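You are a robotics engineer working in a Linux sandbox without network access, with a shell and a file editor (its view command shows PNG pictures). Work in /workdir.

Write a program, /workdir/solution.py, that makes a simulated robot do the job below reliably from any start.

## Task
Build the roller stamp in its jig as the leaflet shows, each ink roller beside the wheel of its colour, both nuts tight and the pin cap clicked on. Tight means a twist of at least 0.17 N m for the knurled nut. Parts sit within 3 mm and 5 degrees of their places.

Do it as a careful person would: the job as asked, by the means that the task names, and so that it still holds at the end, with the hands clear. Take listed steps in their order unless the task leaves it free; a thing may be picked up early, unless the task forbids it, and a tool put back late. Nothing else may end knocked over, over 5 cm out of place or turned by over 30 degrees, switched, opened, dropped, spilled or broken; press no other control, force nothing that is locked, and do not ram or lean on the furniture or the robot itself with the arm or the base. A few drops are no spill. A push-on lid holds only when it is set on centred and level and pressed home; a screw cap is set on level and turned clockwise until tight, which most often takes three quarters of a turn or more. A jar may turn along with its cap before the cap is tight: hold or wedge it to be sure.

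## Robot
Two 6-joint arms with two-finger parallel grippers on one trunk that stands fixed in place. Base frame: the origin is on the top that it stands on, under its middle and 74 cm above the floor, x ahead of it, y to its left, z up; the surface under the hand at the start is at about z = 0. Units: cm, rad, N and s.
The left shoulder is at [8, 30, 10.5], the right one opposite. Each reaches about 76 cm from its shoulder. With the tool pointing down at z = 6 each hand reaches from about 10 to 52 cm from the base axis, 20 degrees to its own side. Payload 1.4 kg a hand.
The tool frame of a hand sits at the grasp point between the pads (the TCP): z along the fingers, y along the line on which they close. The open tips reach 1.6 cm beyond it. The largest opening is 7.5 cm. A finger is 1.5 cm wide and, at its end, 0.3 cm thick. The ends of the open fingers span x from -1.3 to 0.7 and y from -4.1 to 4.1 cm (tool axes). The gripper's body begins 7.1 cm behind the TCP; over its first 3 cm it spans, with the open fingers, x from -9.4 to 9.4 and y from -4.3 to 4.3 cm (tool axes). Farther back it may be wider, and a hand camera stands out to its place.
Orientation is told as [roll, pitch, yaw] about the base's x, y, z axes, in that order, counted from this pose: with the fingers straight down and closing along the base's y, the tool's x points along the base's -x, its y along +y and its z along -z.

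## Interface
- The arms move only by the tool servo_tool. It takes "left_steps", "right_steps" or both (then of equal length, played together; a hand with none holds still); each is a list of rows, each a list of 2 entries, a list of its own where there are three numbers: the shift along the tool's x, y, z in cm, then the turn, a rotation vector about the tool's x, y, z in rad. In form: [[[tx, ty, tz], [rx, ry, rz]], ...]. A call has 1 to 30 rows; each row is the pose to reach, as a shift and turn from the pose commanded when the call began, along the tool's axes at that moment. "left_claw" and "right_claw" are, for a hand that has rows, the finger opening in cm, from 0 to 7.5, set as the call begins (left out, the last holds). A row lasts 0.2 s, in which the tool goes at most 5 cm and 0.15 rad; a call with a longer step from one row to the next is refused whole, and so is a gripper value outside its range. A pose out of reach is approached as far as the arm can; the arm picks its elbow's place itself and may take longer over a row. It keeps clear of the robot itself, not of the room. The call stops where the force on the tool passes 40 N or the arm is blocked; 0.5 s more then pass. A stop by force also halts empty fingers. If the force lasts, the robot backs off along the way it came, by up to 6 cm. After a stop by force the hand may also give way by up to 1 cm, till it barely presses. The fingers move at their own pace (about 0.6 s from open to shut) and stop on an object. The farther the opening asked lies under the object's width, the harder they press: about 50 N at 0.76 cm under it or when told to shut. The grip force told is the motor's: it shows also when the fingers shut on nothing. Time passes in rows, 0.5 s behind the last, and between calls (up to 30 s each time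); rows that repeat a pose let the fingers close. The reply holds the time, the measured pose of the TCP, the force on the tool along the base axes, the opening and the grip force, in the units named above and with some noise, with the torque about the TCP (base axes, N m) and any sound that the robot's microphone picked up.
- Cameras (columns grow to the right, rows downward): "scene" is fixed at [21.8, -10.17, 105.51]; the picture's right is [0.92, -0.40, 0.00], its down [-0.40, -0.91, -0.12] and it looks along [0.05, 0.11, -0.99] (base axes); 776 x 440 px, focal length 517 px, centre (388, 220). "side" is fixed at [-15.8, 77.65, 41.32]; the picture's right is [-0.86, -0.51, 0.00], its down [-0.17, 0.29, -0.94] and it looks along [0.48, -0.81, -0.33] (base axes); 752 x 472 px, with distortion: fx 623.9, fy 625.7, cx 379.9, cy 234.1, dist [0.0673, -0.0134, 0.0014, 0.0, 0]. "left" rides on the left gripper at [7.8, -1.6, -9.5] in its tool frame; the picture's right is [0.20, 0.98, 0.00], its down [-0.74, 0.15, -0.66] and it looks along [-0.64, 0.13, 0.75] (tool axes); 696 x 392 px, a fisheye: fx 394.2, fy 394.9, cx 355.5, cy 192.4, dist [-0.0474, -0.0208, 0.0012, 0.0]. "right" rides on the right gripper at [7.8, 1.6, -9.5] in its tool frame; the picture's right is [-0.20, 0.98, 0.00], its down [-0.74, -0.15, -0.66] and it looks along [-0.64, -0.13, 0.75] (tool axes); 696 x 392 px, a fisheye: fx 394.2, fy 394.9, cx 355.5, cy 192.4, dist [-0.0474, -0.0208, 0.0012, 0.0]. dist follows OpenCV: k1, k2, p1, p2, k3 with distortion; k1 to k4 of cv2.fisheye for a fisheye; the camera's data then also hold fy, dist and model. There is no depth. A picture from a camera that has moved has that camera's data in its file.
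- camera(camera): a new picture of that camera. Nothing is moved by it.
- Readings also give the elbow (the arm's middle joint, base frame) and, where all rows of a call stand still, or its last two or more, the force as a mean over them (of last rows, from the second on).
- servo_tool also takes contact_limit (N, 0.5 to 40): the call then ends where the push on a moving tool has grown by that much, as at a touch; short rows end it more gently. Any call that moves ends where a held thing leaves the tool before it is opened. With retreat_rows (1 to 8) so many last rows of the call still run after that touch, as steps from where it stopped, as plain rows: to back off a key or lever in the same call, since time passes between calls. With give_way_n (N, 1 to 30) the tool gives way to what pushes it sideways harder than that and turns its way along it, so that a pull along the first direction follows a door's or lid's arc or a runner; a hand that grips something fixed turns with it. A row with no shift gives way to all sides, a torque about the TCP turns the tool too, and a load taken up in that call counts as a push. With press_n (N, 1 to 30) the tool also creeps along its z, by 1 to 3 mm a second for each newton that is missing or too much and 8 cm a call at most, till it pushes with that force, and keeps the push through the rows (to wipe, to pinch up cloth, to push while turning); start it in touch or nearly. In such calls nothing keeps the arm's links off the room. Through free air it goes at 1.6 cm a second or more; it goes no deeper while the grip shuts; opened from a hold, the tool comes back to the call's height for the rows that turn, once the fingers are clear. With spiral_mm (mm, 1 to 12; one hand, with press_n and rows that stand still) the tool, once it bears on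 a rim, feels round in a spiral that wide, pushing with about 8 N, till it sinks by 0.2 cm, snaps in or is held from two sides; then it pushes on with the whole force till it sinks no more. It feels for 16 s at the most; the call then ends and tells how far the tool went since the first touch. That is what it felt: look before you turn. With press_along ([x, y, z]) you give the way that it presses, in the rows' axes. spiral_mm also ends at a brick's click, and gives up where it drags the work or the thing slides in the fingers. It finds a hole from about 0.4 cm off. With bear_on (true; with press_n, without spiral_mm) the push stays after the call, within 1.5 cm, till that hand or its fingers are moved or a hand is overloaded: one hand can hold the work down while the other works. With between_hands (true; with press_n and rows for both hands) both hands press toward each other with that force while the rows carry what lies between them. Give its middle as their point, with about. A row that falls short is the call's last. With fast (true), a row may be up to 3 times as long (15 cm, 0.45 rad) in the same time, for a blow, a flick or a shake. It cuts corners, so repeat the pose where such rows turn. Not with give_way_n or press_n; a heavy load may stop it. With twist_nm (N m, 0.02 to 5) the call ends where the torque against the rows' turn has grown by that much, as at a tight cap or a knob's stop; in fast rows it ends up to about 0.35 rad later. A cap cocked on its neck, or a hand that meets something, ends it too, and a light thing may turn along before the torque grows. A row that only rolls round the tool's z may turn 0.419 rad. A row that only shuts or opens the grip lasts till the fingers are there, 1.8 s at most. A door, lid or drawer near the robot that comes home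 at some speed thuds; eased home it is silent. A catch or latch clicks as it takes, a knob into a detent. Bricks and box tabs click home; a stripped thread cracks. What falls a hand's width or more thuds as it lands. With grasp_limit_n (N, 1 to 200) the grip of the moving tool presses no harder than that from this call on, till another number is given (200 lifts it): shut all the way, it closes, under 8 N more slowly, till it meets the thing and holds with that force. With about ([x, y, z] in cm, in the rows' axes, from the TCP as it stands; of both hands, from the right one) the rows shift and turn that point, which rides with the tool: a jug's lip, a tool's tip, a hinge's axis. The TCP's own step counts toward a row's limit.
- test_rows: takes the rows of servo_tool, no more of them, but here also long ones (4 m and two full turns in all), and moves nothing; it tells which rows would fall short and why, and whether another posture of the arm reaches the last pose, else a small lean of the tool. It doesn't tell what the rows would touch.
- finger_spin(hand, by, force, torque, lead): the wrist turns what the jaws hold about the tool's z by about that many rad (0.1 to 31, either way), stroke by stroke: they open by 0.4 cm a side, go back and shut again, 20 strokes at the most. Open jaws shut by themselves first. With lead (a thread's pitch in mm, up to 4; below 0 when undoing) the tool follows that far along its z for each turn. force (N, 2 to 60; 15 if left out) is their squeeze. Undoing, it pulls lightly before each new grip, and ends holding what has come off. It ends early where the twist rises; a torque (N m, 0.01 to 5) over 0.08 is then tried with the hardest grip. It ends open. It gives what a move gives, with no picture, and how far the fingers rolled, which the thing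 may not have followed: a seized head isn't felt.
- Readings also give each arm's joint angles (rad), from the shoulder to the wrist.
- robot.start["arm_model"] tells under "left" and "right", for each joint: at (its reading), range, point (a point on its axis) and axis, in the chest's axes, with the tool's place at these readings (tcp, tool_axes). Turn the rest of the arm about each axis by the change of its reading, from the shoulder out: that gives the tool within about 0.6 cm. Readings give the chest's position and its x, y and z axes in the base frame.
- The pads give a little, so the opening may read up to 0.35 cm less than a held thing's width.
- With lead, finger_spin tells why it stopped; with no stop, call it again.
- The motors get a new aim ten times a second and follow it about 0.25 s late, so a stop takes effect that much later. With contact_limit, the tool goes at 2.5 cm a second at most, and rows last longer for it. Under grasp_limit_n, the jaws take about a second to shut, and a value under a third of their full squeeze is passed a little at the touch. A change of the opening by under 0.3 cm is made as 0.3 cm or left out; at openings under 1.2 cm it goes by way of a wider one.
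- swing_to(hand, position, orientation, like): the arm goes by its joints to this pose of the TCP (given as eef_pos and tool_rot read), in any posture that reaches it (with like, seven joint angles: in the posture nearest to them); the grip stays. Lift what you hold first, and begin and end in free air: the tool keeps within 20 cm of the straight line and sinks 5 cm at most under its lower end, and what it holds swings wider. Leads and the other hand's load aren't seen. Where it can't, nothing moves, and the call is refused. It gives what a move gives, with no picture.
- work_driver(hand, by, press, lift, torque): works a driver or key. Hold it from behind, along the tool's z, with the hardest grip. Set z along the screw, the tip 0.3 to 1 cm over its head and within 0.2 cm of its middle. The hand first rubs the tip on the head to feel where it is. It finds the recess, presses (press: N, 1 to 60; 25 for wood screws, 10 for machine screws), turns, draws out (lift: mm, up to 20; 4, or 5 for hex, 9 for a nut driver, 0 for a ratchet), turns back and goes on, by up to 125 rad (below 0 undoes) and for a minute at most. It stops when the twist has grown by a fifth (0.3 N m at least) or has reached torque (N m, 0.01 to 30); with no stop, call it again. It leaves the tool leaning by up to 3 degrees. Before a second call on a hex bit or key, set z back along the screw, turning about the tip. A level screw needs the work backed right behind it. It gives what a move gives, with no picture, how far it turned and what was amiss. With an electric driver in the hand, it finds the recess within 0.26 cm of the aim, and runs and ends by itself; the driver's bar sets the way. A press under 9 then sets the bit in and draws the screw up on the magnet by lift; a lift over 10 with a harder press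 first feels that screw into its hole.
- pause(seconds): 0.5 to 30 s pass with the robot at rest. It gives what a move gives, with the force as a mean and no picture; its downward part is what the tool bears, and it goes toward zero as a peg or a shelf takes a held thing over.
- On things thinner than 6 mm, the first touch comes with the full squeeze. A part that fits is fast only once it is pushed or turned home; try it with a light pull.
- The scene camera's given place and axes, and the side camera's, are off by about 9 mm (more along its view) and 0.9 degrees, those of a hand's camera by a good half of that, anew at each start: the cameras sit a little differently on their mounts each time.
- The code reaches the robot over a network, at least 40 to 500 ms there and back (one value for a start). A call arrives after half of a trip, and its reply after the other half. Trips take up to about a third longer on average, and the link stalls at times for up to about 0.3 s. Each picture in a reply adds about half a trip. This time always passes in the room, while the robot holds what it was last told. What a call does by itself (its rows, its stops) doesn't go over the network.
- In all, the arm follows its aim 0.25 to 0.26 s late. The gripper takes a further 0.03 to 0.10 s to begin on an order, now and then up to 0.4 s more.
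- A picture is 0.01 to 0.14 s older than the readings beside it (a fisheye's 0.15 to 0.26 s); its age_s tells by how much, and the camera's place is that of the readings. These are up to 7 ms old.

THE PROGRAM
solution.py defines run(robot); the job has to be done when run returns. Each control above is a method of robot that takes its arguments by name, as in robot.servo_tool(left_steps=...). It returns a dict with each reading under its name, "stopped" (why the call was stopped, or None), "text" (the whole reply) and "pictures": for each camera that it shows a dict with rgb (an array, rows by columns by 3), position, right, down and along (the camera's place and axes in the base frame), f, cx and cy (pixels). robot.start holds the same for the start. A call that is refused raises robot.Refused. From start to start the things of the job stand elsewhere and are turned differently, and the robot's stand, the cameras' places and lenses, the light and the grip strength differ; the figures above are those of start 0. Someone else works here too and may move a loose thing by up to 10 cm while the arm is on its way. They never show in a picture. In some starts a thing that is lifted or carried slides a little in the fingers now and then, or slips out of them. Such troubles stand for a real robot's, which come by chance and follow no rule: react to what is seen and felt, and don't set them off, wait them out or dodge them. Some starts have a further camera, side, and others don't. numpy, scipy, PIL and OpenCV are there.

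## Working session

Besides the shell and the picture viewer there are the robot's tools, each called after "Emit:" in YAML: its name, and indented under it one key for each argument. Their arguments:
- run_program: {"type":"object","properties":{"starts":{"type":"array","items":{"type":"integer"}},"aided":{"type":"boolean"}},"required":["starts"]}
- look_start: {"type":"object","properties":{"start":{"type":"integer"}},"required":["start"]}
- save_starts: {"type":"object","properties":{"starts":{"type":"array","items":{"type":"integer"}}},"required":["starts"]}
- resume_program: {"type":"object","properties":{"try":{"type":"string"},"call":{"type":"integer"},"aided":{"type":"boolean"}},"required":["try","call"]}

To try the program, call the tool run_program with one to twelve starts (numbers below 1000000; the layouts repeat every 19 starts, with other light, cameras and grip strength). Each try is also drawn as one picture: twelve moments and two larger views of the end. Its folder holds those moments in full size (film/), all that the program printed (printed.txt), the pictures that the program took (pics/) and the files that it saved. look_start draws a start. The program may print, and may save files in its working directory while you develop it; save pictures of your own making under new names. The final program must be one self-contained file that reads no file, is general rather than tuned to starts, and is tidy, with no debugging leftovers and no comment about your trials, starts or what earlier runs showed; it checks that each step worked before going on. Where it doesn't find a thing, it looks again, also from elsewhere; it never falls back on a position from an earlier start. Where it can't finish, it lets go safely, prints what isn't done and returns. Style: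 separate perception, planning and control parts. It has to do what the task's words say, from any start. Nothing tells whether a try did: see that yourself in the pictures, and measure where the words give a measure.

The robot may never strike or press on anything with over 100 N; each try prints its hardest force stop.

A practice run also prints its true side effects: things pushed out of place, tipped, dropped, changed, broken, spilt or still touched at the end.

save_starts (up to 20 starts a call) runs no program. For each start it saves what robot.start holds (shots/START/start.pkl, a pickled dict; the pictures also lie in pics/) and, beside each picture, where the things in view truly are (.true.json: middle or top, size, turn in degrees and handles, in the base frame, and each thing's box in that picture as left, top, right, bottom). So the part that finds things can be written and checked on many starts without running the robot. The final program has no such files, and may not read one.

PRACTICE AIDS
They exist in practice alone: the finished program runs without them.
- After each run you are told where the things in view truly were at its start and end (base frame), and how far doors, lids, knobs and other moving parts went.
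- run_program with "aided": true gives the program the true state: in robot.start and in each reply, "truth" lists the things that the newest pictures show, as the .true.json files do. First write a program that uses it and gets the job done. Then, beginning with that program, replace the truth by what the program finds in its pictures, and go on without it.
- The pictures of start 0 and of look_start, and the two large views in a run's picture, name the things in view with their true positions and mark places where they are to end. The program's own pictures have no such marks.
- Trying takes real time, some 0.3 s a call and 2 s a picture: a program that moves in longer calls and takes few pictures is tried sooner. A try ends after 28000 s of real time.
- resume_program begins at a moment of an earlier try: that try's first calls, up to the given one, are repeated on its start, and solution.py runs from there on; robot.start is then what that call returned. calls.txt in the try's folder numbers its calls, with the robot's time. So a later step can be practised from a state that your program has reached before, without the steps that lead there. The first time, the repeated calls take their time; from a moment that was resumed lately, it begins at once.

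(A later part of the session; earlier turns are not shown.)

```bash
cd /workdir; cat src/50_planning.py src/60_control.py
```

```text
# ======================================================================================
# Planning: where the hand has room, how to hold each part, and how to get there
# ======================================================================================

TILTS = (0.0, 0.1, 0.2, 0.32, 0.45, 0.6, -0.25, -0.5)
YAWS = np.linspace(-np.pi, np.pi, 36, endpoint=False)


@lru_cache(maxsize=None)
def hand_spheres(side, width):
    """Middles and radii of spheres that fill the gripper and its camera, in the tool's axes."""
    sections, spheres = np.array(FINGER).T, []
    for z in (1.45, 1.1, 0.6, 0.0, -0.7, -1.4, -2.2, -3.1, -4.1, -5.2):
        front, back, inner, outer = (np.interp(-z, -sections[0], values) for values in sections[1:])
        radius = (outer - inner) / 2
        spheres += [(x, sign * (width / 2 + inner + radius), z, radius)
                    for x in np.linspace(back + radius, front - radius, 4 if z > 0.5 else 6) for sign in (-1, 1)]
    spheres += [(x, y, -7.5, 1.3) for x in np.linspace(-8.1, -0.5, 5) for y in np.linspace(-3.3, 3.3, 5)]
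    camera = camera_mount(side)[:3, 3]
    spheres += [(*(camera + [0.5, 0, -0.5]), 2.3)] + [(x, camera[1] * x / 8, -11.2, 1.2) for x in (0.0, 2.0, 4.0)]
    return np.array(spheres + [(-4.4, 0, z, 3.3) for z in (-11.0, -14.5)])


def load_spheres(shape, held):
    """Spheres round a part that sits in the tool's axes at `held`."""
    middles = [(0, y, z) for y in ((-6.2, -3.1, 0, 3.1, 6.2) if shape is PLATE else (0,))
               for z in np.arange(0.3, shape.height, 1.5)]
    radius = min(shape.radius, 0.8)
    ring = (shape.radius - radius) * rot(YAWS[::6, None] * UP)[:, 0]
    return np.array([(*point, radius) for middle in middles for point in apply(held, ring + middle)])


def clearance(kinematics, joints, spheres, obstacles, floor=True, enough=3.0):
    """For each row of joint angles, the least gap between the arm and the obstacles."""
    tool, hinges = kinematics.chain(joints)
    links = np.linspace(hinges[:, 1], hinges[:, 2], 5, axis=1)
    points = np.concatenate([spheres[:, :3] @ tool[:, :3, :3].transpose(0, 2, 1) + tool[:, None, :3, 3],
                             links, hinges[:, 3:]], 1)
    radii = np.broadcast_to(np.r_[spheres[:, 3], np.full(6, 4.8)], points.shape[:2])
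    gaps = np.minimum(points[..., 2] - radii, enough) if floor else np.full(radii.shape, enough)
    low, high = points - (radii + enough)[..., None], points + (radii + enough)[..., None]
    for solid in obstacles:
        least, most = solid.corners.min(0), solid.corners.max(0)
        rows = np.flatnonzero(np.all((low.min(1) < most) & (high.max(1) > least), axis=-1))
        row, column = np.nonzero(np.all((low[rows] < most) & (high[rows] > least), axis=-1))
        near = rows[row], column
        gaps[near] = np.minimum(gaps[near], solid.distance(points[near]) - radii[near])
    return gaps.min(1)


def hand_axes(tilt, yaw):
    """The tool's axes; `tilt` points the fingers away from the camera."""
    return rot(UP * yaw) @ rot([0, -tilt, 0]) @ TOOL_DOWN


def hold(shape, tilt, yaw):
    """The tool's pose on a part, in the part's frame."""
    axes = hand_axes(tilt, yaw)
    return pose(UP * (shape.pinch + 0.6 * np.sin(abs(tilt))) - axes @ TIP, axes)


def grasp(part, tilt, yaw):
    """The tool's pose on a loose part, with the fingertips kept off the table."""
    return shifted(part.pose @ hold(part.shape, tilt, yaw), UP * max(0.0, 0.03 - part.pose[2, 3] - part.shape.pinch))


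def headroom(shape):
    """How far above its grasp the hand is clear of a part."""
    return max(shape.height - shape.pinch, 1.6)


def column(frame, rises):
    """A pose at several heights."""
    return np.array([shifted(frame, UP * rise) for rise in rises])


def column_room(kinematics, tools, rises, spheres, obstacles):
    """For each tool pose and rise: the joints' room to their limits, and the gap to the obstacles."""
    joints, room = (a.reshape(len(tools), len(rises), -1) for a in
                    kinematics.solve(np.concatenate([column(tool, rises) for tool in tools])))
    gaps = np.zeros(room.shape[:2])
    reached = room[..., 0] > 0
    if reached.any():
        gaps[reached] = clearance(kinematics, joints[reached], spheres, obstacles, floor=False, enough=2.0)
    return room[..., 0], gaps


def tightness(room, gap, least=0.1):
    """A cost that grows as a joint nears its limit or the hand nears something; inf if it's too near."""
    cost = (0.06 / np.maximum(room, 0.01)) ** 2 + (0.5 / np.maximum(gap, 0.1)) ** 2 + 200 * np.maximum(0.1 - gap, 0)
    return np.where((room > 0.035) & (gap > least), cost, np.inf)


def tilt_cost(tilt):
    """Upright is best; tilted back, the camera looks down too steeply to tell heights well."""
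    return 4.0 * abs(tilt) + 3.0 * (tilt < 0)


Pick = namedtuple("Pick", "cost side tilt yaw opening part")
Place = namedtuple("Place", "cost yaw release sweep")
COST = attrgetter("cost")


def hidden_share(part, eyes, obstacles):
    """How much of a part's top is hidden from each of some points."""
    shares = np.zeros(len(eyes))
    for way in ((1, 0, 0), (0, 1, 0), (-1, 0, 0), (0, -1, 0)):
        point = apply(part.pose, 0.7 * part.shape.radius * np.array(way) + UP * part.shape.height)
        _, depth = nearest_solid(moved(obstacles, pose(-point)), unit(eyes - point))
        shares += (depth < np.linalg.norm(eyes - point, axis=1)) / 4
    return shares


def plan_picks(kinematics, side, tilt, part, obstacles, tried=()):
    """The ways to take a part off the table, or to set it down there; ways like those tried cost more."""
    shape = part.shape
    yaws = np.array([-np.pi / 2, np.pi / 2]) if shape is PLATE else YAWS
    tools = np.array([grasp(part, tilt, yaw) for yaw in yaws])
    rises = np.r_[0.0, 0.7, 1.5, np.linspace(2.5, headroom(shape) + 3.0, 3)]
    obstacles = [solid for solid in obstacles if solid.distance(part.pose[:3, 3]) < 35]
    extras = 8.0 * hidden_share(part, (tools @ camera_mount(side))[:, :3, 3] + UP * 2.0, obstacles)
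    for old in tried:
        if old.side == side and old.part.shape is shape and apart(old.part.pose, part.pose) < 2.0:
            extras += 15 * np.exp(-(wrap(yaws - old.yaw) / 0.5) ** 2 - ((tilt - old.tilt) / 0.3) ** 2)
    picks = []
    for margin, extra in ((0.8, 0.0), (0.35, 2.0)):
        opening = 2 * (shape.radius + margin)
        room, gaps = column_room(kinematics, tools, rises, hand_spheres(side, opening), obstacles)
        costs = tightness(room.min(1), gaps.min(1), -0.15) + extras + extra
        picks += [Pick(cost, side, tilt, yaw, opening, part) for cost, yaw in zip(costs, yaws) if np.isfinite(cost)]
    return sorted(picks, key=COST)


def plan_first_look(kinematics, pick, obstacles):
    """A tool pose over a pick; for a tall part it stands back, so that the camera sees all of it."""
    shape = pick.part.shape
    tool = shifted(grasp(pick.part, pick.tilt, pick.yaw), UP * (headroom(shape) + 3.0))
    back = unit(tool[:3, 0] * [1, 1, 0]) * shape.height * (shape is GRIP)
    return (first_clear(kinematics, pick.side, [shifted(tool, back * share) for share in (0.5, 0.3)], obstacles) + [tool])[0]


def plan_places(kinematics, side, tool, step, frame, obstacles):
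    """The ways to lead a part down its rod with the tool at a pose in the part's frame. Each has the
    part's yaw, the height at which the hand has to let go, and how far it can turn a nut from there."""
    shape = step.shape
    yaws = np.zeros(1) if shape is PLATE else YAWS
    tools = np.array([frame @ flat_pose(0, step.y, yaw) @ tool for yaw in yaws])
    heights = np.r_[step.top + 1.5, np.linspace(step.top, step.seat, int((step.top - step.seat) / 0.7) + 2)]
    above = [solid for solid in obstacles if solid.corners[:, 2].max() > step.seat + shape.pinch + 0.05]
    width = 2 * shape.radius + (1.6 if shape is NUT else 0.3)
    room, gaps = column_room(kinematics, tools, heights, hand_spheres(side, width), above)
    room, gaps = np.minimum.accumulate(room, 1), np.minimum.accumulate(gaps, 1)
    costs = tightness(room, gaps) + 0.3 * (heights - step.seat) + np.maximum(heights - step.seat - 4.0, 0) * 3
    costs[:, heights > max(step.top - 1.3, step.seat + 0.01)] = np.inf
    releases, costs, sweeps = heights[costs.argmin(1)], costs.min(1), np.zeros(len(yaws))
    if shape is NUT:
        free = np.cumprod([np.roll(costs < 2.5, k) for k in range(len(yaws))], axis=0)
        sweeps = (free.sum(0) - 1) * 2 * np.pi / len(yaws)
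        costs = np.where(sweeps > 0.6, costs + 8 / np.maximum(sweeps, 0.1), np.inf)
    return sorted(Place(*values) for values in zip(costs, yaws, releases, sweeps) if np.isfinite(values[0]))


class Planner:
    """Chooses the hand, the part and the grasp for a step."""

    DOUBT_COST, FAIR_COST = 40.0, 20.0

    def __init__(self, table, step):
        self.table, self.step = table, step
        self.arms = {side: table.calibration.kinematics(side) for side in SIDES}
        self.place_cost = lru_cache(maxsize=None)(self.place_cost)

    def place_cost(self, side, tilt, yaw=0.0):
        obstacles = self.table.obstacles(side, self.table.parts(self.step.shape))
        places = plan_places(self.arms[side], side, hold(self.step.shape, tilt, yaw), self.step,
                             self.table.calibration.frame(), obstacles)
        return (places[0].cost if places else np.inf) + tilt_cost(tilt)

    def picks(self, part, leaving):
        """The best way to take a part for each hand and tilt; for the plate also for each side of it."""
        obstacles, count = {side: self.table.obstacles(side, [leaving]) for side in SIDES}, 4 if part.shape is PLATE else 1
        return [pick for side, tilt in product(SIDES, TILTS)
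                for pick in plan_picks(self.arms[side], side, tilt, part, obstacles[side], self.table.tried)[:count]]

    def through(self, pick):
        """A pick with the cost of the placing that follows it."""
        return pick._replace(cost=pick.cost + self.place_cost(pick.side, pick.tilt, pick.yaw * (pick.part.shape is PLATE)))

    def relays(self, picks, spots):
        """For some spots on the table: a pick, and a way to set that part down there for a better grasp."""
        part = picks[0].part
        for spot in spots:
            ways = self.picks(part._replace(pose=flat_pose(*spot[:2], heading(self.table.calibration.jig()))), part)
            onward = min((self.through(way).cost for way in ways), default=np.inf)
            for pick, way in product(picks, ways):
                if (pick.side, pick.tilt) == (way.side, way.tilt) and (part.shape is not PLATE or pick.yaw == way.yaw):
                    yield pick._replace(cost=pick.cost + way.cost + tilt_cost(pick.tilt) + onward + 10), way

    def choose(self, spots):
        """The best pick, and where to set the part down if it can't go to its rod with that grasp."""
        options = []
        parts = sorted(self.table.parts(self.step.shape), key=self.table.credit, reverse=True)
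        for part in parts:
            doubt = self.DOUBT_COST * (self.table.credit(parts[0]) - self.table.credit(part))
            if doubt < min((pick.cost for pick, _ in options), default=np.inf):
                picks = [pick._replace(cost=pick.cost + doubt) for pick in self.picks(part, part)]
                options += [(self.through(pick), None) for pick in picks]
                if picks and min(pick.cost for pick, _ in options) > self.FAIR_COST:
                    options += self.relays(picks, spots)
        options = [option for option in options if np.isfinite(option[0].cost)]
        return min(options, key=lambda option: option[0].cost, default=(None, None))

    def regrasp(self):
        """The best hand and tilt for a part that is on its rod."""
        return min(product(SIDES, TILTS), key=lambda way: self.place_cost(*way))


def plan_spots(table, view, shape, count=6):
    """Bare spots on the table before the jig, well apart from each other, where both hands may reach."""
    jig = table.calibration.jig()[:3, 3]
    places = np.array(list(product(np.arange(12, jig[0] + 6, 2.0), np.arange(-24, 24.1, 2.0), [0.0])))
    size = np.abs(shape.hull.corners[:, :2]).max()
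    gaps = np.min([solid.distance(places + UP * 0.3) for solid in table.obstacles()], axis=0) - size
    merits = np.minimum(gaps, 6.0) - 0.25 * np.linalg.norm(places - [24.0, jig[1] / 3, 0.0], axis=1)
    merits[(gaps < 1.0) | ~find_bare_spots(view, places, size + 0.5)] = -np.inf
    spots = []
    while len(spots) < count and np.isfinite(merits.max()):
        spots.append(places[merits.argmax()])
        merits[np.linalg.norm(places - spots[-1], axis=1) < 5.0] = -np.inf
    return spots


def first_clear(kinematics, side, tools, obstacles):
    """The first of some tool poses that the arm reaches with room to spare, as a list of one or none."""
    room, gaps = column_room(kinematics, tools, [0.0], hand_spheres(side, 7.5), obstacles)
    return [tool for tool, fits in zip(tools, (room[:, 0] > 0.08) & (gaps[:, 0] > 1.5)) if fits][:1]


def plan_jig_views(kinematics, side, jig, obstacles):
    """Tool poses from which the hand's camera sees the jig, from several sides."""
    dx, dy, _ = jig[:3, 3] - kinematics.base
    views = []
    for turn, lead in ((0.0, 0.65), (0.8, 0.55), (-0.8, 0.55), (0.0, 0.45)):
        tools = [flat_pose(*jig[:2, 3], np.arctan2(dy, dx) + turn * share)
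                 @ pose((-(height - 5) * np.tan(lead + tilt), 0, height), hand_axes(tilt, 0)) @ pose(-camera_mount(side)[:3, 3])
                 for share, height, tilt in product((1.0, 0.7, 0.4), (27, 24), TILTS[:5])]
        views += first_clear(kinematics, side, tools, obstacles)
    return views


def plan_lookouts(kinematics, side, obstacles):
    """Tool poses from which the hand's camera sees the table round the arm."""
    views = []
    for swing, reach in ((-0.2, 14), (-0.2, 32), (0.4, 32), (0.4, 14), (1.0, 14), (1.0, 32)):
        tools = [flat_pose(*kinematics.base[:2], kinematics.hand * swing) @ pose((reach, 0, 19), hand_axes(tilt, 0))
                 for tilt in (-0.2, *TILTS[:6])]
        views += first_clear(kinematics, side, tools, obstacles)
    return views


def joint_path(corners, step=0.08):
    """Rows of joint angles, at most a step apart, along straight lines through some corners."""
    legs = [np.linspace(a, b, int(np.abs(b - a).max() / step) + 2)[1:] for a, b in zip(corners, corners[1:]) if (a != b).any()]
    return np.vstack(legs or corners[-1:])


def route(kinematics, start, goal, spheres, obstacles):
    """Rows of joint angles from start to goal: the shortest of some arches that keeps clear."""
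    lifts = np.array([[0, 0, 0, 0, 0, 0], [0, -0.12, -0.03, 0, 0, 0], [0, -0.3, 0.05, -0.05, 0, 0], [0, -0.6, 0.3, -0.15, 0, 0]])
    ends = clearance(kinematics, np.array([start, goal]), spheres, obstacles)
    options = []
    for up, down in product(lifts, lifts):
        corners = [start, *np.clip([start + up, goal + down], *(kinematics.limits + [0.05, -0.05]).T), goal]
        path = joint_path(corners, 0.03)
        along = np.cumsum(np.linalg.norm(np.diff(kinematics.forward(np.vstack([start, path]))[:, :3, 3], axis=0), axis=1))
        wanted = np.minimum(np.minimum(ends[0] + 0.2 * along, ends[1] + 0.2 * (along[-1] - along)) - 0.3, 2.5)
        lack = max(0.0, (wanted - clearance(kinematics, path, spheres, obstacles)).max())
        options.append((200 * lack + along[-1], len(options), corners))
        if not lack and len(options) == 1:
            break
    return joint_path(min(options)[2])
# ======================================================================================
# Control: one arm
# ======================================================================================

class Mishap(Exception):
    """Something didn't go as it should."""


class Arm:
    """Leads an arm along paths of true joint angles, with its friction and play allowed for."""

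    FRICTION = np.array([8.0, 9.0, 20.0, 20.5, 17.5, 18.0]) / 1000
    DROOP = np.array([0.0, -3.5, -2.5, 0.0, 0.0, 0.0]) / 1000
    PLAY = np.array([3.0, 1.2, 0.0, 1.0, 1.0, 3.3]) / 1000

    def __init__(self, robot, side, calibration):
        self.robot, self.side, self.calibration = robot, side, calibration
        self.nominal = calibration.nominal[side]
        self.way = np.zeros(6)
        self.read(robot.start)
        self.command = self.reading.copy()

    def call(self, control, **arguments):
        try:
            return getattr(self.robot, control)(**arguments)
        except self.robot.Refused as refusal:
            raise Mishap(f"the {self.side} arm refused a move: {refusal}") from refusal

    def read(self, reply):
        axes = Rotation.from_euler("xyz", reply[f"{self.side}_tool_rot"]).as_matrix() @ TOOL_DOWN
        self.reading = self.nominal.solve(pose(reply[f"{self.side}_eef_pos"], axes))[0]
        self.width = reply[f"{self.side}_width"]
        self.reply = reply

    @property
    def kinematics(self):
        return self.calibration.kinematics(self.side)

    @property
    def joints(self):
        return self.reading - self.PLAY * self.way + self.calibration.offsets(self.side, self.reading)

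    @property
    def tool(self):
        return self.kinematics.forward(self.joints)

    def aim(self, joints, way):
        """The command that brings the joints to these angles, moving the given way."""
        friction = self.FRICTION + np.eye(6)[1] * 0.0226 * abs(self.nominal.loads(joints)[1] + 0.03)
        reading = joints - self.calibration.offsets(self.side, joints - self.joints + self.reading)
        return np.clip(reading + way * (friction + self.PLAY) + self.DROOP, *self.nominal.limits.T)

    def follow(self, path, width=None, rest=1):
        """Goes through rows of joint angles; a joint that turns round is first wound up for it."""
        commands, last, way = [], self.joints, self.way
        for joints in path:
            turned = np.where(np.abs(joints - last) > 0.0012, np.sign(joints - last), way)
            if not commands and (turned != way).any():
                commands.append(np.where(turned != way, self.aim(last, turned), self.command))
            way, last = turned, np.where(np.abs(joints - last) > 0.0012, joints, last)
            commands.append(self.aim(joints, way))
        self.way = way
        self.send(commands + commands[-1:] * rest, width)

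    def send(self, commands, width=None, **options):
        """Sends joint commands as rows of tool poses."""
        rows, last = [], self.command
        for command in commands:
            step = pose_step(self.nominal.forward(last), self.nominal.forward(command))
            count = int(max(np.linalg.norm(step[:3]) / 4.5, np.linalg.norm(step[3:]) / 0.135)) + 1
            rows += list(np.linspace(last, command, count + 1)[1:])
            last = command
        for first in range(0, len(rows), 30):
            origin = self.nominal.forward(self.command)
            steps = [pose_step(origin, self.nominal.forward(row)).reshape(2, 3).tolist() for row in rows[first:first + 30]]
            claw = {} if width is None else {f"{self.side}_claw": float(np.clip(width, 0, 7.5))}
            self.read(self.call("servo_tool", **{f"{self.side}_steps": steps}, **claw, **options))
            self.command = rows[first:first + 30][-1]
            if self.reply["stopped"]:
                self.command = self.reading.copy()
                raise Mishap(self.reply["stopped"])
            if f"{self.side} hand out of reach" in self.reply["text"]:
                self.command = self.reading.copy()
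                self.anchor()
                raise Mishap(f"the {self.side} hand can't get where it should")

    def anchor(self):
        """Commands an absolute pose, so that the rows' starting point is known."""
        self.command = np.clip(self.command, *(self.nominal.limits + [0.02, -0.02]).T)
        target = self.nominal.forward(self.command)
        angles = Rotation.from_matrix(target[:3, :3] @ TOOL_DOWN).as_euler("xyz")
        self.read(self.call("swing_to", hand=self.side, position=target[:3, 3].tolist(), orientation=angles.tolist(),
                            like=np.insert(self.command, 2, 0.0).tolist()))

    def grip(self, width, **options):
        self.send([self.command], width, **options)

    def look(self):
        view = View(self.robot.camera(camera=self.side)["pictures"][self.side])
        told = self.nominal.solve(view.camera.told @ inverse(camera_mount(self.side)))[0]
        view.side, view.width, view.joints = self.side, self.width, told - self.PLAY * self.way
        self.reading = told
        self.calibration.place(view)
        return view
```

```bash
cd /workdir; cat src/45_table.py src/40_calibration.py src/35_finding.py
```

```text
class Table:
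    """What is known to stand where: the jig with the steps built so far, the leaflet, the loose parts."""

    def __init__(self, calibration):
        self.calibration = calibration
        self.parked = {side: arm_solids(calibration.nominal[side], PARKED) for side in SIDES}
        self.leaflet = self.bars = None
        self.loose, self.built, self.doubted, self.tried = [], [], [], []
        self.taken = 0

    def stamp(self, without=None):
        """The frame and what is built on it, in its own axes."""
        return FRAME + [solid for step in self.built if step is not without
                        for solid in moved(step.shape.mounted, pose((0, step.y, step.seat)))]

    def fixtures(self):
        placed = ((LEAFLET, self.leaflet), (BARS, self.bars))
        return STAND + [solid for solids, frame in placed if frame is not None for solid in moved(solids, frame)]

    def neighbours(self):
        return moved(NEIGHBOURS, pose(self.calibration.jig()[:3, 3]))

    def hulls(self, without=()):
        """Hulls of the sightings that are sure, and of the best others as far as such parts are left."""
        left, hulls = Counter(step.shape for step in STEPS[self.taken:]), []
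        left.subtract(part.shape for part in without)
        for part in sorted(self.loose, key=self.credit, reverse=True):
            if all(part is not other for other in without) and (left[part.shape] > 0 or self.credit(part) > 0.9):
                hulls.append(part.shape.hull.moved(part.pose))
                left[part.shape] -= 1
        return hulls

    def structures(self):
        """All but the loose parts, as it looks."""
        return (moved(BOARD, self.calibration.jig(), False) + moved(self.stamp(), self.calibration.frame(), False)
                + self.fixtures())

    def obstacles(self, side=None, without=()):
        """What one hand, or both, have to keep clear of."""
        built = [step.shape.hull.moved(pose((0, step.y, step.seat))) for step in self.built]
        arms = [solid for other in SIDES if other != side for solid in self.parked[other]]
        return (moved(BOARD + FRAME + built, self.calibration.frame()) + self.fixtures() + self.neighbours()
                + self.hulls(without) + GUARDS + arms)

    def parts(self, shape):
        return [part for part in self.loose if part.shape is shape]

    def missing(self):
        """The shapes of which fewer are known to lie about than are still needed."""
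        needed = [step.shape for step in STEPS[len(self.built):]]
        return [shape for shape in needed if sum(self.credit(part) > 0.7 for part in self.parts(shape)) < needed.count(shape)]

    def credit(self, part):
        """A sighting's score, less for each time that a closer look there came to nothing."""
        return part.score - 0.15 * sum(other.shape is part.shape and apart(other.pose, part.pose) < 2 for other in self.doubted)

    def replace(self, part, *others):
        self.loose = [other for other in self.loose if other is not part] + list(others)

    def survey(self, view, robot_solids):
        """Takes in the loose parts that a picture shows and returns them; those that it lacks lose credit."""
        self.taken = len(self.built)
        shapes = list(dict.fromkeys(step.shape for step in STEPS[self.taken:]))
        seen = find_plate(view, self.structures() + robot_solids)[:1] if PLATE in shapes else []
        if seen and self.bars is None:
            self.bars = flat_pose(*seen[0].pose[:2, 3], heading(seen[0].pose))
        if seen and apart(seen[0].pose, self.bars) > 2.5:
            seen = [seen[0]._replace(pose=shifted(seen[0].pose, -UP * PLATE_REST))]
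        around = self.structures() + robot_solids
        plates = [solid for part in seen or self.parts(PLATE) for solid in moved(PLATE.solids, part.pose)]
        seen += [part._replace(score=part.score - 0.15 * (not stands_free(part, self.neighbours())))
                 for part in find_round_parts(view, [shape for shape in shapes if shape is not PLATE], around + plates)]
        tops = np.array([part.pose[:3, 3] + UP * part.shape.height for part in self.loose]).reshape(-1, 3)
        earlier = [part._replace(score=part.score * (0.6 if shown else 0.98))
                   for part, shown in zip(self.loose, in_sight(view, tops, around)) if part.shape in shapes]
        earlier = [part for part in earlier if not any(rivals(part, new) for new in seen if new.shape is part.shape)]
        self.loose = [part for part in distinct(seen + earlier) if part.score > 0.35]
        return [part for part in self.loose if any(part is new for new in seen)]
# ======================================================================================
# Perception: where the jig, the hands and their cameras truly are
# ======================================================================================

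SIDES = ("left", "right")


class Calibration:
    """A Kalman filter over the jig, the frame in it, the part last looked at, and the errors of both arms."""

    JIG, PLAY, PART, SHAKE = np.split(np.arange(16), [3, 6, 10])
    FRAME_PLAY = np.array([0.04, 0.04, 0.005])

    # An arm's errors, as expected and how far they may be off: offsets of its joints that last, offsets
    # that hold only near the present posture, its camera's mount, its stand, and its joints' sag.
    EXPECTED = np.array([np.zeros(6)] * 4 + [[0, 0.008, 0.005, 0.01, 0.02, 0]])
    SPREAD = np.array([[0.012, 0.015, 0.015, 0.02, 0.02, 0.03], [0.0015, 0.0015, 0.002, 0.002, 0.002, 0.0025],
                       [0.4, 0.4, 0.6, 0.006, 0.006, 0.006], [0.4, 0.4, 0.25, 0.01, 0.012, 0.001],
                       [0.001, 0.008, 0.008, 0.01, 0.015, 0.001]])

    def __init__(self, start):
        self.nominal = {side: Kinematics(start, side) for side in SIDES}
        self.state = np.r_[np.zeros(16), np.tile(self.EXPECTED.ravel(), 2)]
        self.spread = np.diag(np.r_[np.zeros(16), np.tile(self.SPREAD.ravel(), 2)] ** 2)
        self.posture = {side: np.zeros(6) for side in SIDES}

    @staticmethod
    def slots(side):
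        return 16 + 30 * SIDES.index(side) + np.arange(30).reshape(5, 6)

    def restart(self, slots, values, deviations):
        self.state[slots] = values
        self.spread[slots], self.spread[:, slots] = 0.0, 0.0
        self.spread[slots, slots] = np.square(deviations)

    def expect_jig(self, rough):
        self.restart(self.JIG, (*rough[:2, 3], heading(rough)), (1.3, 1.3, 0.03))
        self.restart(self.PLAY, 0.0, self.FRAME_PLAY)

    def expect_frame_moved(self):
        self.spread[self.PLAY, self.PLAY] += self.FRAME_PLAY ** 2

    def flat(self, slots, state=None):
        return flat_pose(*(self.state if state is None else state)[slots])

    def jig(self, state=None):
        return self.flat(self.JIG, state)

    def frame(self, state=None):
        return self.jig(state) @ self.flat(self.PLAY, state)

    def part_height(self):
        return self.state[self.PART[3]]

    def errors(self, side, state):
        return (self.state if state is None else state)[self.slots(side)]

    def kinematics(self, side, state=None):
        return self.nominal[side].displaced(self.errors(side, state)[3])

    def offsets(self, side, joints, state=None):
        lasting, local, _, _, sag = self.errors(side, state)
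        return lasting + local + sag * self.nominal[side].loads(joints)

    def mount(self, side, state=None):
        return camera_mount(side) @ small_pose(self.errors(side, state)[2])

    def camera(self, view, state=None):
        joints = view.joints + self.offsets(view.side, view.joints, state)
        return self.kinematics(view.side, state).forward(joints) @ self.mount(view.side, state)

    def place(self, view):
        """Gives a hand's new picture its pose; the further the arm has moved, the less local offsets hold."""
        local = self.slots(view.side)[1]
        kept = 0.9 * np.exp(-np.linalg.norm(view.joints - self.posture[view.side]) / 0.4)
        self.posture[view.side] = view.joints
        self.state[local] *= kept
        self.spread[local] *= kept
        self.spread[:, local] *= kept
        self.spread[local, local] += (1 - kept ** 2) * self.SPREAD[1] ** 2
        view.pose = self.camera(view)

    def match(self, view, bodies, frames_at, fixed):
        """Fits bodies to a picture, given their poses in the camera's axes as a function of the state.

        Returns the fit, and the matrix that turns its numbers into changes of the state.
        """
        self.restart(self.SHAKE, 0.0, [0.01] * 3 + [0.0007] * 3)

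        def placing(state):
            return small_pose(state[self.SHAKE]) @ np.array(frames_at(state))

        values, vectors = np.linalg.eigh(self.spread)
        root = vectors * np.sqrt(np.maximum(values, 0))
        slope = jacobian(lambda state: placing(state)[:, :3].ravel(), self.state, 1e-6)
        _, sizes, ways = np.linalg.svd(slope @ root, full_matrices=False)
        gain = root @ ways[sizes > 1e-4].T
        return fit_outline(view, bodies, lambda x: placing(self.state + gain @ x), gain.shape[1], fixed), gain

    def learn(self, view, fit, gain, least):
        """Takes a fit into the state if it is well supported and not too far from what was expected."""
        if fit.support < least or fit.count < 25 or fit.x @ fit.x > 50:
            return False
        known = np.eye(len(fit.x)) - np.linalg.inv(np.eye(len(fit.x)) + fit.information)
        self.state, self.spread = self.state + gain @ fit.x, self.spread - gain @ known @ gain.T
        view.pose = self.camera(view)
        return True

    def learn_mount(self, view):
        fingers = finger_solids(view.width, True)
        return self.learn(view, *self.match(view, [fingers], lambda state: [inverse(self.mount(view.side, state))], ()), 0.75)

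    def match_jig(self, view, stamp, fixed, step=None):
        """Fits the jig with the stamp in it; with a step, also that part, wherever its rod may hold it."""
        bodies = [BOARD, stamp]
        if step:
            bodies.append(step.shape.mounted)
            slack = (step.rest - step.seat) / 2
            self.restart(self.PART, (0, step.y, 0, step.seat + slack), (0.02, 0.02, 0, slack + 0.03))

        def frames_at(state):
            frames = [self.jig(state), self.frame(state), self.frame(state) @ self.flat(self.PART, state)]
            return inverse(self.camera(view, state)) @ np.array(frames[:len(bodies)])

        return self.match(view, bodies, frames_at, fixed)

    def learn_jig(self, view, stamp, fixed, step=None):
        return self.learn(view, *self.match_jig(view, stamp, fixed, step), 0.47)

    def orient_jig(self, view, fixed):
        """Turns the jig's pose by half a turn if the picture shows the pin on the other side."""
        supports = []
        for _ in range(2):
            supports.append(self.match_jig(view, FRAME, fixed)[0].support)
            self.state[self.JIG[2]] += np.pi
        self.state[self.JIG[2]] = wrap(self.state[self.JIG[2]] + np.pi * (supports[1] > supports[0] + 0.05))

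    def learn_part(self, view, part, fixed, least):
        """The exact pose of a part that is expected roughly; None if its outline isn't there."""
        x, y, z = part.pose[:3, 3]
        self.restart(self.PART, (x, y, heading(part.pose), z), (0.6, 0.6, 0.04 * (part.shape is PLATE), 0))

        def frames_at(state):
            return [inverse(self.camera(view, state)) @ self.flat(self.PART, state)]

        return self.flat(self.PART) if self.learn(view, *self.match(view, [part.shape.solids], frames_at, fixed), least) else None
# ======================================================================================
# Perception: finding things on the table
# ======================================================================================

Sighting = namedtuple("Sighting", "shape pose score")
TONE_WEIGHTS = np.array([0.5, 1.0, 1.0])


def top_view(view, height, step):
    """The tones as seen from above on the plane at a height, where they show, and each pixel's place."""
    x, y = np.meshgrid(np.arange(-5, 72, step), np.arange(-62, 78, step))
    places = np.stack([x, y, np.full_like(x, height)], -1)
    pixels = view.pixels(places)
    return sample(view.tones, pixels), view.camera.shows(pixels), places


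def disc(radius):
    return cv2.getStructuringElement(cv2.MORPH_ELLIPSE, (2 * round(radius) + 1,) * 2)


def peaks(image, least, radius, most):
    """The rows and columns of an image's highest local peaks."""
    found = np.argwhere((image > least) & (image >= cv2.dilate(image, disc(radius))))
    return tuple(found[np.argsort(-image[tuple(found.T)])[:most]].T)


def material_mask(tones, material, step):
    """The pixels of a top view that may show a material."""
    tones = cv2.GaussianBlur(tones, (0, 0), 0.15 / step)
    if material == "black":
        darkness = cv2.morphologyEx(tones[..., 0], cv2.MORPH_BLACKHAT, np.ones((round(5 / step),) * 2, np.uint8))
        return (darkness > 0.42) & (tones[..., 0] < -0.45) & (np.hypot(tones[..., 1], tones[..., 2]) < 0.25)
    hue = unit(np.array(MATERIALS[material].tones[1:]))
    along, across = tones[..., 1:] @ hue, tones[..., 1:] @ [-hue[1], hue[0]]
    return (along > (0.13 if material == "brown" else 0.2)) & (np.abs(across) < 0.04 + 0.22 * along)


def window(view, solids):
    """A grid of pixels over some solids and a margin round them, and their size in pixels."""
    corners = view.pixels(np.vstack([solid.corners for solid in solids]))
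    low, high = corners.min(0), corners.max(0)
    size = (high - low).min()
    return np.stack(np.meshgrid(*np.linspace(low - 0.2 * size - 1, high + 0.2 * size + 1, 26).T), -1), size


def expected_tones(view, solids, pixels):
    """The tones that solids in the base frame would give to a grid of pixels (nan where they could
    be anything), as bright as they show within their range; and which solid each pixel shows."""
    hit, _ = nearest_solid(moved(solids, inverse(view.pose)), view.camera.rays(pixels.reshape(-1, 2)))
    hit, light = hit.reshape(pixels.shape[:2]), sample(view.tones[..., 0], pixels)
    tones = np.zeros((*hit.shape, 3))
    for k in np.unique(hit[hit >= 0]):
        tone, spread, _ = MATERIALS.get(solids[k].material, Material([np.nan] * 3))
        tones[hit == k] = np.clip(light[hit == k].mean(), tone[0] - spread, tone[0] + spread), *tone[1:]
    return tones, hit


def resemblance(view, solids, around, slack):
    """How well the picture correlates with these solids on their surroundings (1 at best), and
    at which shift in pixels; `slack` is the largest shift tried, as a share of their size."""
    pixels, size = window(view, solids)
    expected, hit = expected_tones(view, [*solids, *around], pixels)
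    known = np.isfinite(expected[..., 0]) & view.camera.shows(pixels)
    if (known & (hit >= 0) & (hit < len(solids))).sum() < 30:
        return 0.0, np.zeros(2)
    expected, cell = np.nan_to_num(expected, nan=-0.5), (pixels[1, 1] - pixels[0, 0])[::-1]
    expected = np.dstack([ndimage.gaussian_filter(expected[..., k], blur / cell + 0.3)
                          for k, blur in enumerate((0.5, 1.1, 1.1))])
    shifts = np.array(list(product(np.linspace(-1, 1, 7), repeat=2))) * slack * size
    a, b = expected[known], sample(view.tones, pixels[known] + shifts[:, None])
    a, b = ((tones - tones.mean(-2, keepdims=True)) * TONE_WEIGHTS for tones in (a, b))
    scores = np.sum(a * b, axis=(1, 2)) / np.sqrt(np.sum(a * a) * np.sum(b * b, axis=(1, 2)) + 1e-9)
    return float(scores.max() * known.mean() ** 0.3), shifts[scores.argmax()]


def presence(view, solids, around):
    """How much better the picture fits with these solids than without (-1 to 1); None if they wouldn't show."""
    pixels, _ = window(view, solids)
    (there, hit), (gone, _) = (expected_tones(view, things, pixels) for things in ([*solids, *around], around))
    telling = (hit >= 0) & (hit < len(solids)) & np.isfinite(there + gone).all(-1) & view.camera.shows(pixels)
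    if telling.sum() < 35:
        return None
    seen = sample(view.tones, pixels)[telling]
    near, far = (np.linalg.norm((tones[telling] - seen) * TONE_WEIGHTS, axis=1).mean() for tones in (there, gone))
    return (far - near) / (far + near)


def in_sight(view, points, around):
    """Whether points within the robot's reach show in the picture, from above and past the solids around."""
    local = apply(inverse(view.pose), points)
    _, depth = nearest_solid(moved(around, inverse(view.pose)), unit(local))
    near = (np.hypot(points[:, 0] - 6, np.abs(points[:, 1]) - 30) < 62) & (unit(points - view.pose[:3, 3])[:, 2] < -0.42)
    return near & view.camera.shows(view.camera.project(local)) & (depth > np.linalg.norm(local, axis=1))


def sight(view, shape, middle, around):
    """The best match for an upright round part whose middle is near a point."""
    for slack in (0.27, 0.08):
        score, shift = resemblance(view, moved(shape.solids, flat_pose(*middle[:2])), around, slack)
        middle = view.ground(view.pixels(middle) + shift, middle[2])
        if score < 0.45:
            break
    return Sighting(shape, flat_pose(*middle[:2]), score)


def find_round_parts(view, shapes, around, step=0.2):
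    """Upright round parts that the picture seems to show; `around` are solids known to be there."""
    tops = {height: top_view(view, height, step) for height in (0.9, 4.5, 7.5)}
    sightings = []
    for shape in shapes:
        patch = np.mean([material_mask(tones, shape.material, step) & shown
                         for height, (tones, shown, _) in tops.items() if height < max(shape.height, 1)], axis=0)
        core, halo = (cv2.filter2D(patch, -1, kernel / kernel.sum())
                      for kernel in (disc(shape.radius / step), disc((shape.radius + 1) / step)))
        places = tops[0.9][2][peaks(cv2.GaussianBlur(core - halo, (0, 0), 0.3 / step), 0.1, shape.radius / step, 100)]
        places[:, 2] = shape.height / 2
        sightings += [sight(view, shape, middle, around) for middle in places[in_sight(view, places, around)][:20]]
    return distinct([part for part in sightings if part.score > 0.62 and stands_free(part, around)])


def stands_free(part, around):
    return all(solid.distance(part.pose[:3, 3] + UP * 0.3) > max(part.shape.radius - 0.6, 0.5) for solid in around)


def rivals(one, other):
    """Whether two sightings are too near each other to be two things."""
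    if one.shape is other.shape:
        return apart(one.pose, other.pose) < max(1.7 * one.shape.radius, 0.55 * one.shape.height)
    return apart(one.pose, other.pose) < max(one.shape.radius, other.shape.radius)


def distinct(sightings):
    """The best of each group of sightings that claim the same place."""
    kept = []
    for new in sorted(sightings, key=lambda sighting: -sighting.score):
        if not any(rivals(new, old) for old in kept):
            kept.append(new)
    return kept


def find_jig(view, step=0.3):
    """The pose of the jig's wooden board, but for half a turn; None if it doesn't show."""
    tones, shown, places = top_view(view, 1.0, step)
    wood = np.float32(material_mask(tones, "wood", step) & shown)
    evidence = (shown & (tones[..., 0] > -0.85)) * (2 * wood - 1)
    grid = np.stack(np.meshgrid(*[np.arange(-45, 46) * step] * 2, [0.0]), -1)[:, :, 0]
    best = []
    for yaw in np.arange(-np.pi / 2, np.pi / 2, 0.04):
        x, y, _ = np.abs(np.moveaxis(grid @ rot(UP * yaw), -1, 0))
        board, rim = (x < 4.0) & (y < 10.5), (x < 5.5) & (y < 12.0)
        sign = np.where(board, (x > 2.8) | (y > 9.0), -1.0 * rim).astype(np.float32)
        scores = cv2.filter2D(evidence, -1, sign, borderType=cv2.BORDER_CONSTANT)
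        filled = cv2.filter2D(wood, -1, np.maximum(sign, 0), borderType=cv2.BORDER_CONSTANT) / np.maximum(sign, 0).sum()
        scores = np.where(filled > 0.35, scores / np.abs(sign).sum(), 0)
        best.append((scores.max(), *places.reshape(-1, 3)[scores.argmax(), :2], yaw))
    return flat_pose(*max(best)[1:]) if max(best)[0] > 0.4 else None


def find_leaflet(view, jig):
    """The leaflet that stands beyond the jig, from the lines of its print."""
    points, ways = leaflet_lines()
    shifts = np.array(list(product(np.arange(12, 24, 0.3), np.arange(-20, 20, 0.4), [0.0]))) + jig[:3, 3]
    lines, best = view.slants_within(2), []
    for yaw in np.arange(-0.3, 0.3, 0.02):
        turned = apply(flat_pose(0, 0, yaw), np.array([points, points + ways]))
        dx, dy = np.diff(view.pixels(turned + shifts.mean(0)), axis=0)[0].T
        slant = np.round(np.arctan2(dx, -dy) * 8 / np.pi).astype(int) % 8
        column, row = np.clip(view.pixels(turned[0] + shifts[:, None]) + 1.5, 0, view.camera.size + 1).astype(int).T
        scores = lines[slant[:, None], row, column].mean(0)
        best.append((scores.max(), *shifts[scores.argmax(), :2], yaw))
    return flat_pose(*max(best)[1:])


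def find_plate(view, around, step=0.1):
    """The side plate, from the row of its three holes and its outline; an empty list if it doesn't show."""
    tones, shown, places = top_view(view, PLATE_REST + PLATE.height, step)
    ring = cv2.circle(np.zeros((21, 21), np.uint8), (10, 10), 9, 1, 1)
    light, colour = cv2.GaussianBlur(tones[..., 0], (0, 0), 1.5), np.hypot(tones[..., 1], tones[..., 2])
    dots = np.where(shown & (cv2.dilate(colour, ring) < 0.3), cv2.erode(light, ring) - light, 0)
    found = peaks(dots, 0.04, 4, 600)
    clear = in_sight(view, places[found] + UP * 0.2, around)
    holes, strength = places[found][clear], dots[found][clear]
    rows = []
    for a, b in np.argwhere(np.abs(np.linalg.norm(holes[:, None] - holes, axis=2) - (AXLE.y - POST.y)) < 0.45):
        misses = np.linalg.norm(holes - holes[a] - (holes[b] - holes[a]) * (AXLE.y - PIN.y) / (AXLE.y - POST.y), axis=1)
        if misses.min() < 0.35:
            (x, y, _), (dx, dy, _) = (holes[a] + holes[b]) / 2, holes[a] - holes[b]
            rows.append((strength[[a, b, misses.argmin()]].min(), x, y, np.arctan2(-dx, dy)))
    sightings = []
    for _, *rough in sorted(rows)[-5:]:
        def at(x):
            return flat_pose(*(rough + x * [0.15, 0.15, 0.02]), PLATE_REST)

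        fit = fit_outline(view, [PLATE.solids], lambda x: [inverse(view.pose) @ at(x)], 3, moved(around, inverse(view.pose)))
        sightings += [Sighting(PLATE, at(fit.x), fit.support)] if fit.support > 0.6 and fit.count > 30 else []
    return distinct(sightings)


def find_bare_spots(view, places, radius):
    """Whether the picture shows nothing but table top within a radius of each place."""
    grid = np.array(list(product(np.linspace(-radius, radius, 21), np.linspace(-radius, radius, 21), [0.0])))
    pixels = view.pixels(places[:, None] + grid)
    tones = sample(view.tones, pixels)
    even = np.abs(tones - np.median(tones, axis=1, keepdims=True)).max((1, 2)) < 0.3
    return even & view.camera.shows(pixels).all(1) & (np.abs(np.median(tones, axis=1)).max(1) < 0.6)


def fit_camera(view, solids):
    """The pose of a fixed camera, from solids whose places are known; as told if they don't show."""
    spread = np.array([1.0, 1.0, 1.5, 0.016, 0.016, 0.016])
    fit = fit_outline(view, [solids], lambda x: [inverse(view.camera.told @ small_pose(x * spread))], 6)
    return view.camera.told @ small_pose(fit.x * spread * (fit.support > 0.6))


def fit_load(view, shape, held, mount, fixed):
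    """The pose of a part in the tool's axes, where it was last known at `held` but may have slid or
    swung since, and how well the picture supports that."""
    pinch, down = pose((0, 0, TIP[2] - 0.5)), -held[:3, 2]

    def attempt(drop, spread):
        def at(x):
            return pinch @ small_pose(x * spread) @ inverse(pinch) @ shifted(held, down * drop)

        fit = fit_outline(view, [shape.solids], lambda x: [inverse(mount) @ at(x)], 6, fixed)
        return at(fit.x), fit.support

    near = attempt(0.0, [0.15, 0.04, 0.12, 0.008, 0.03, 0.008])
    if near[1] > 0.65:
        return near
    far = [attempt(drop, [0.5, 0.04, 0.5, 0.015, 0.12, 0.015]) for drop in np.arange(0, shape.height - shape.pinch, 1.0)]
    best = max(far, key=lambda result: result[1])
    return best if best[1] > near[1] + 0.08 else near
```

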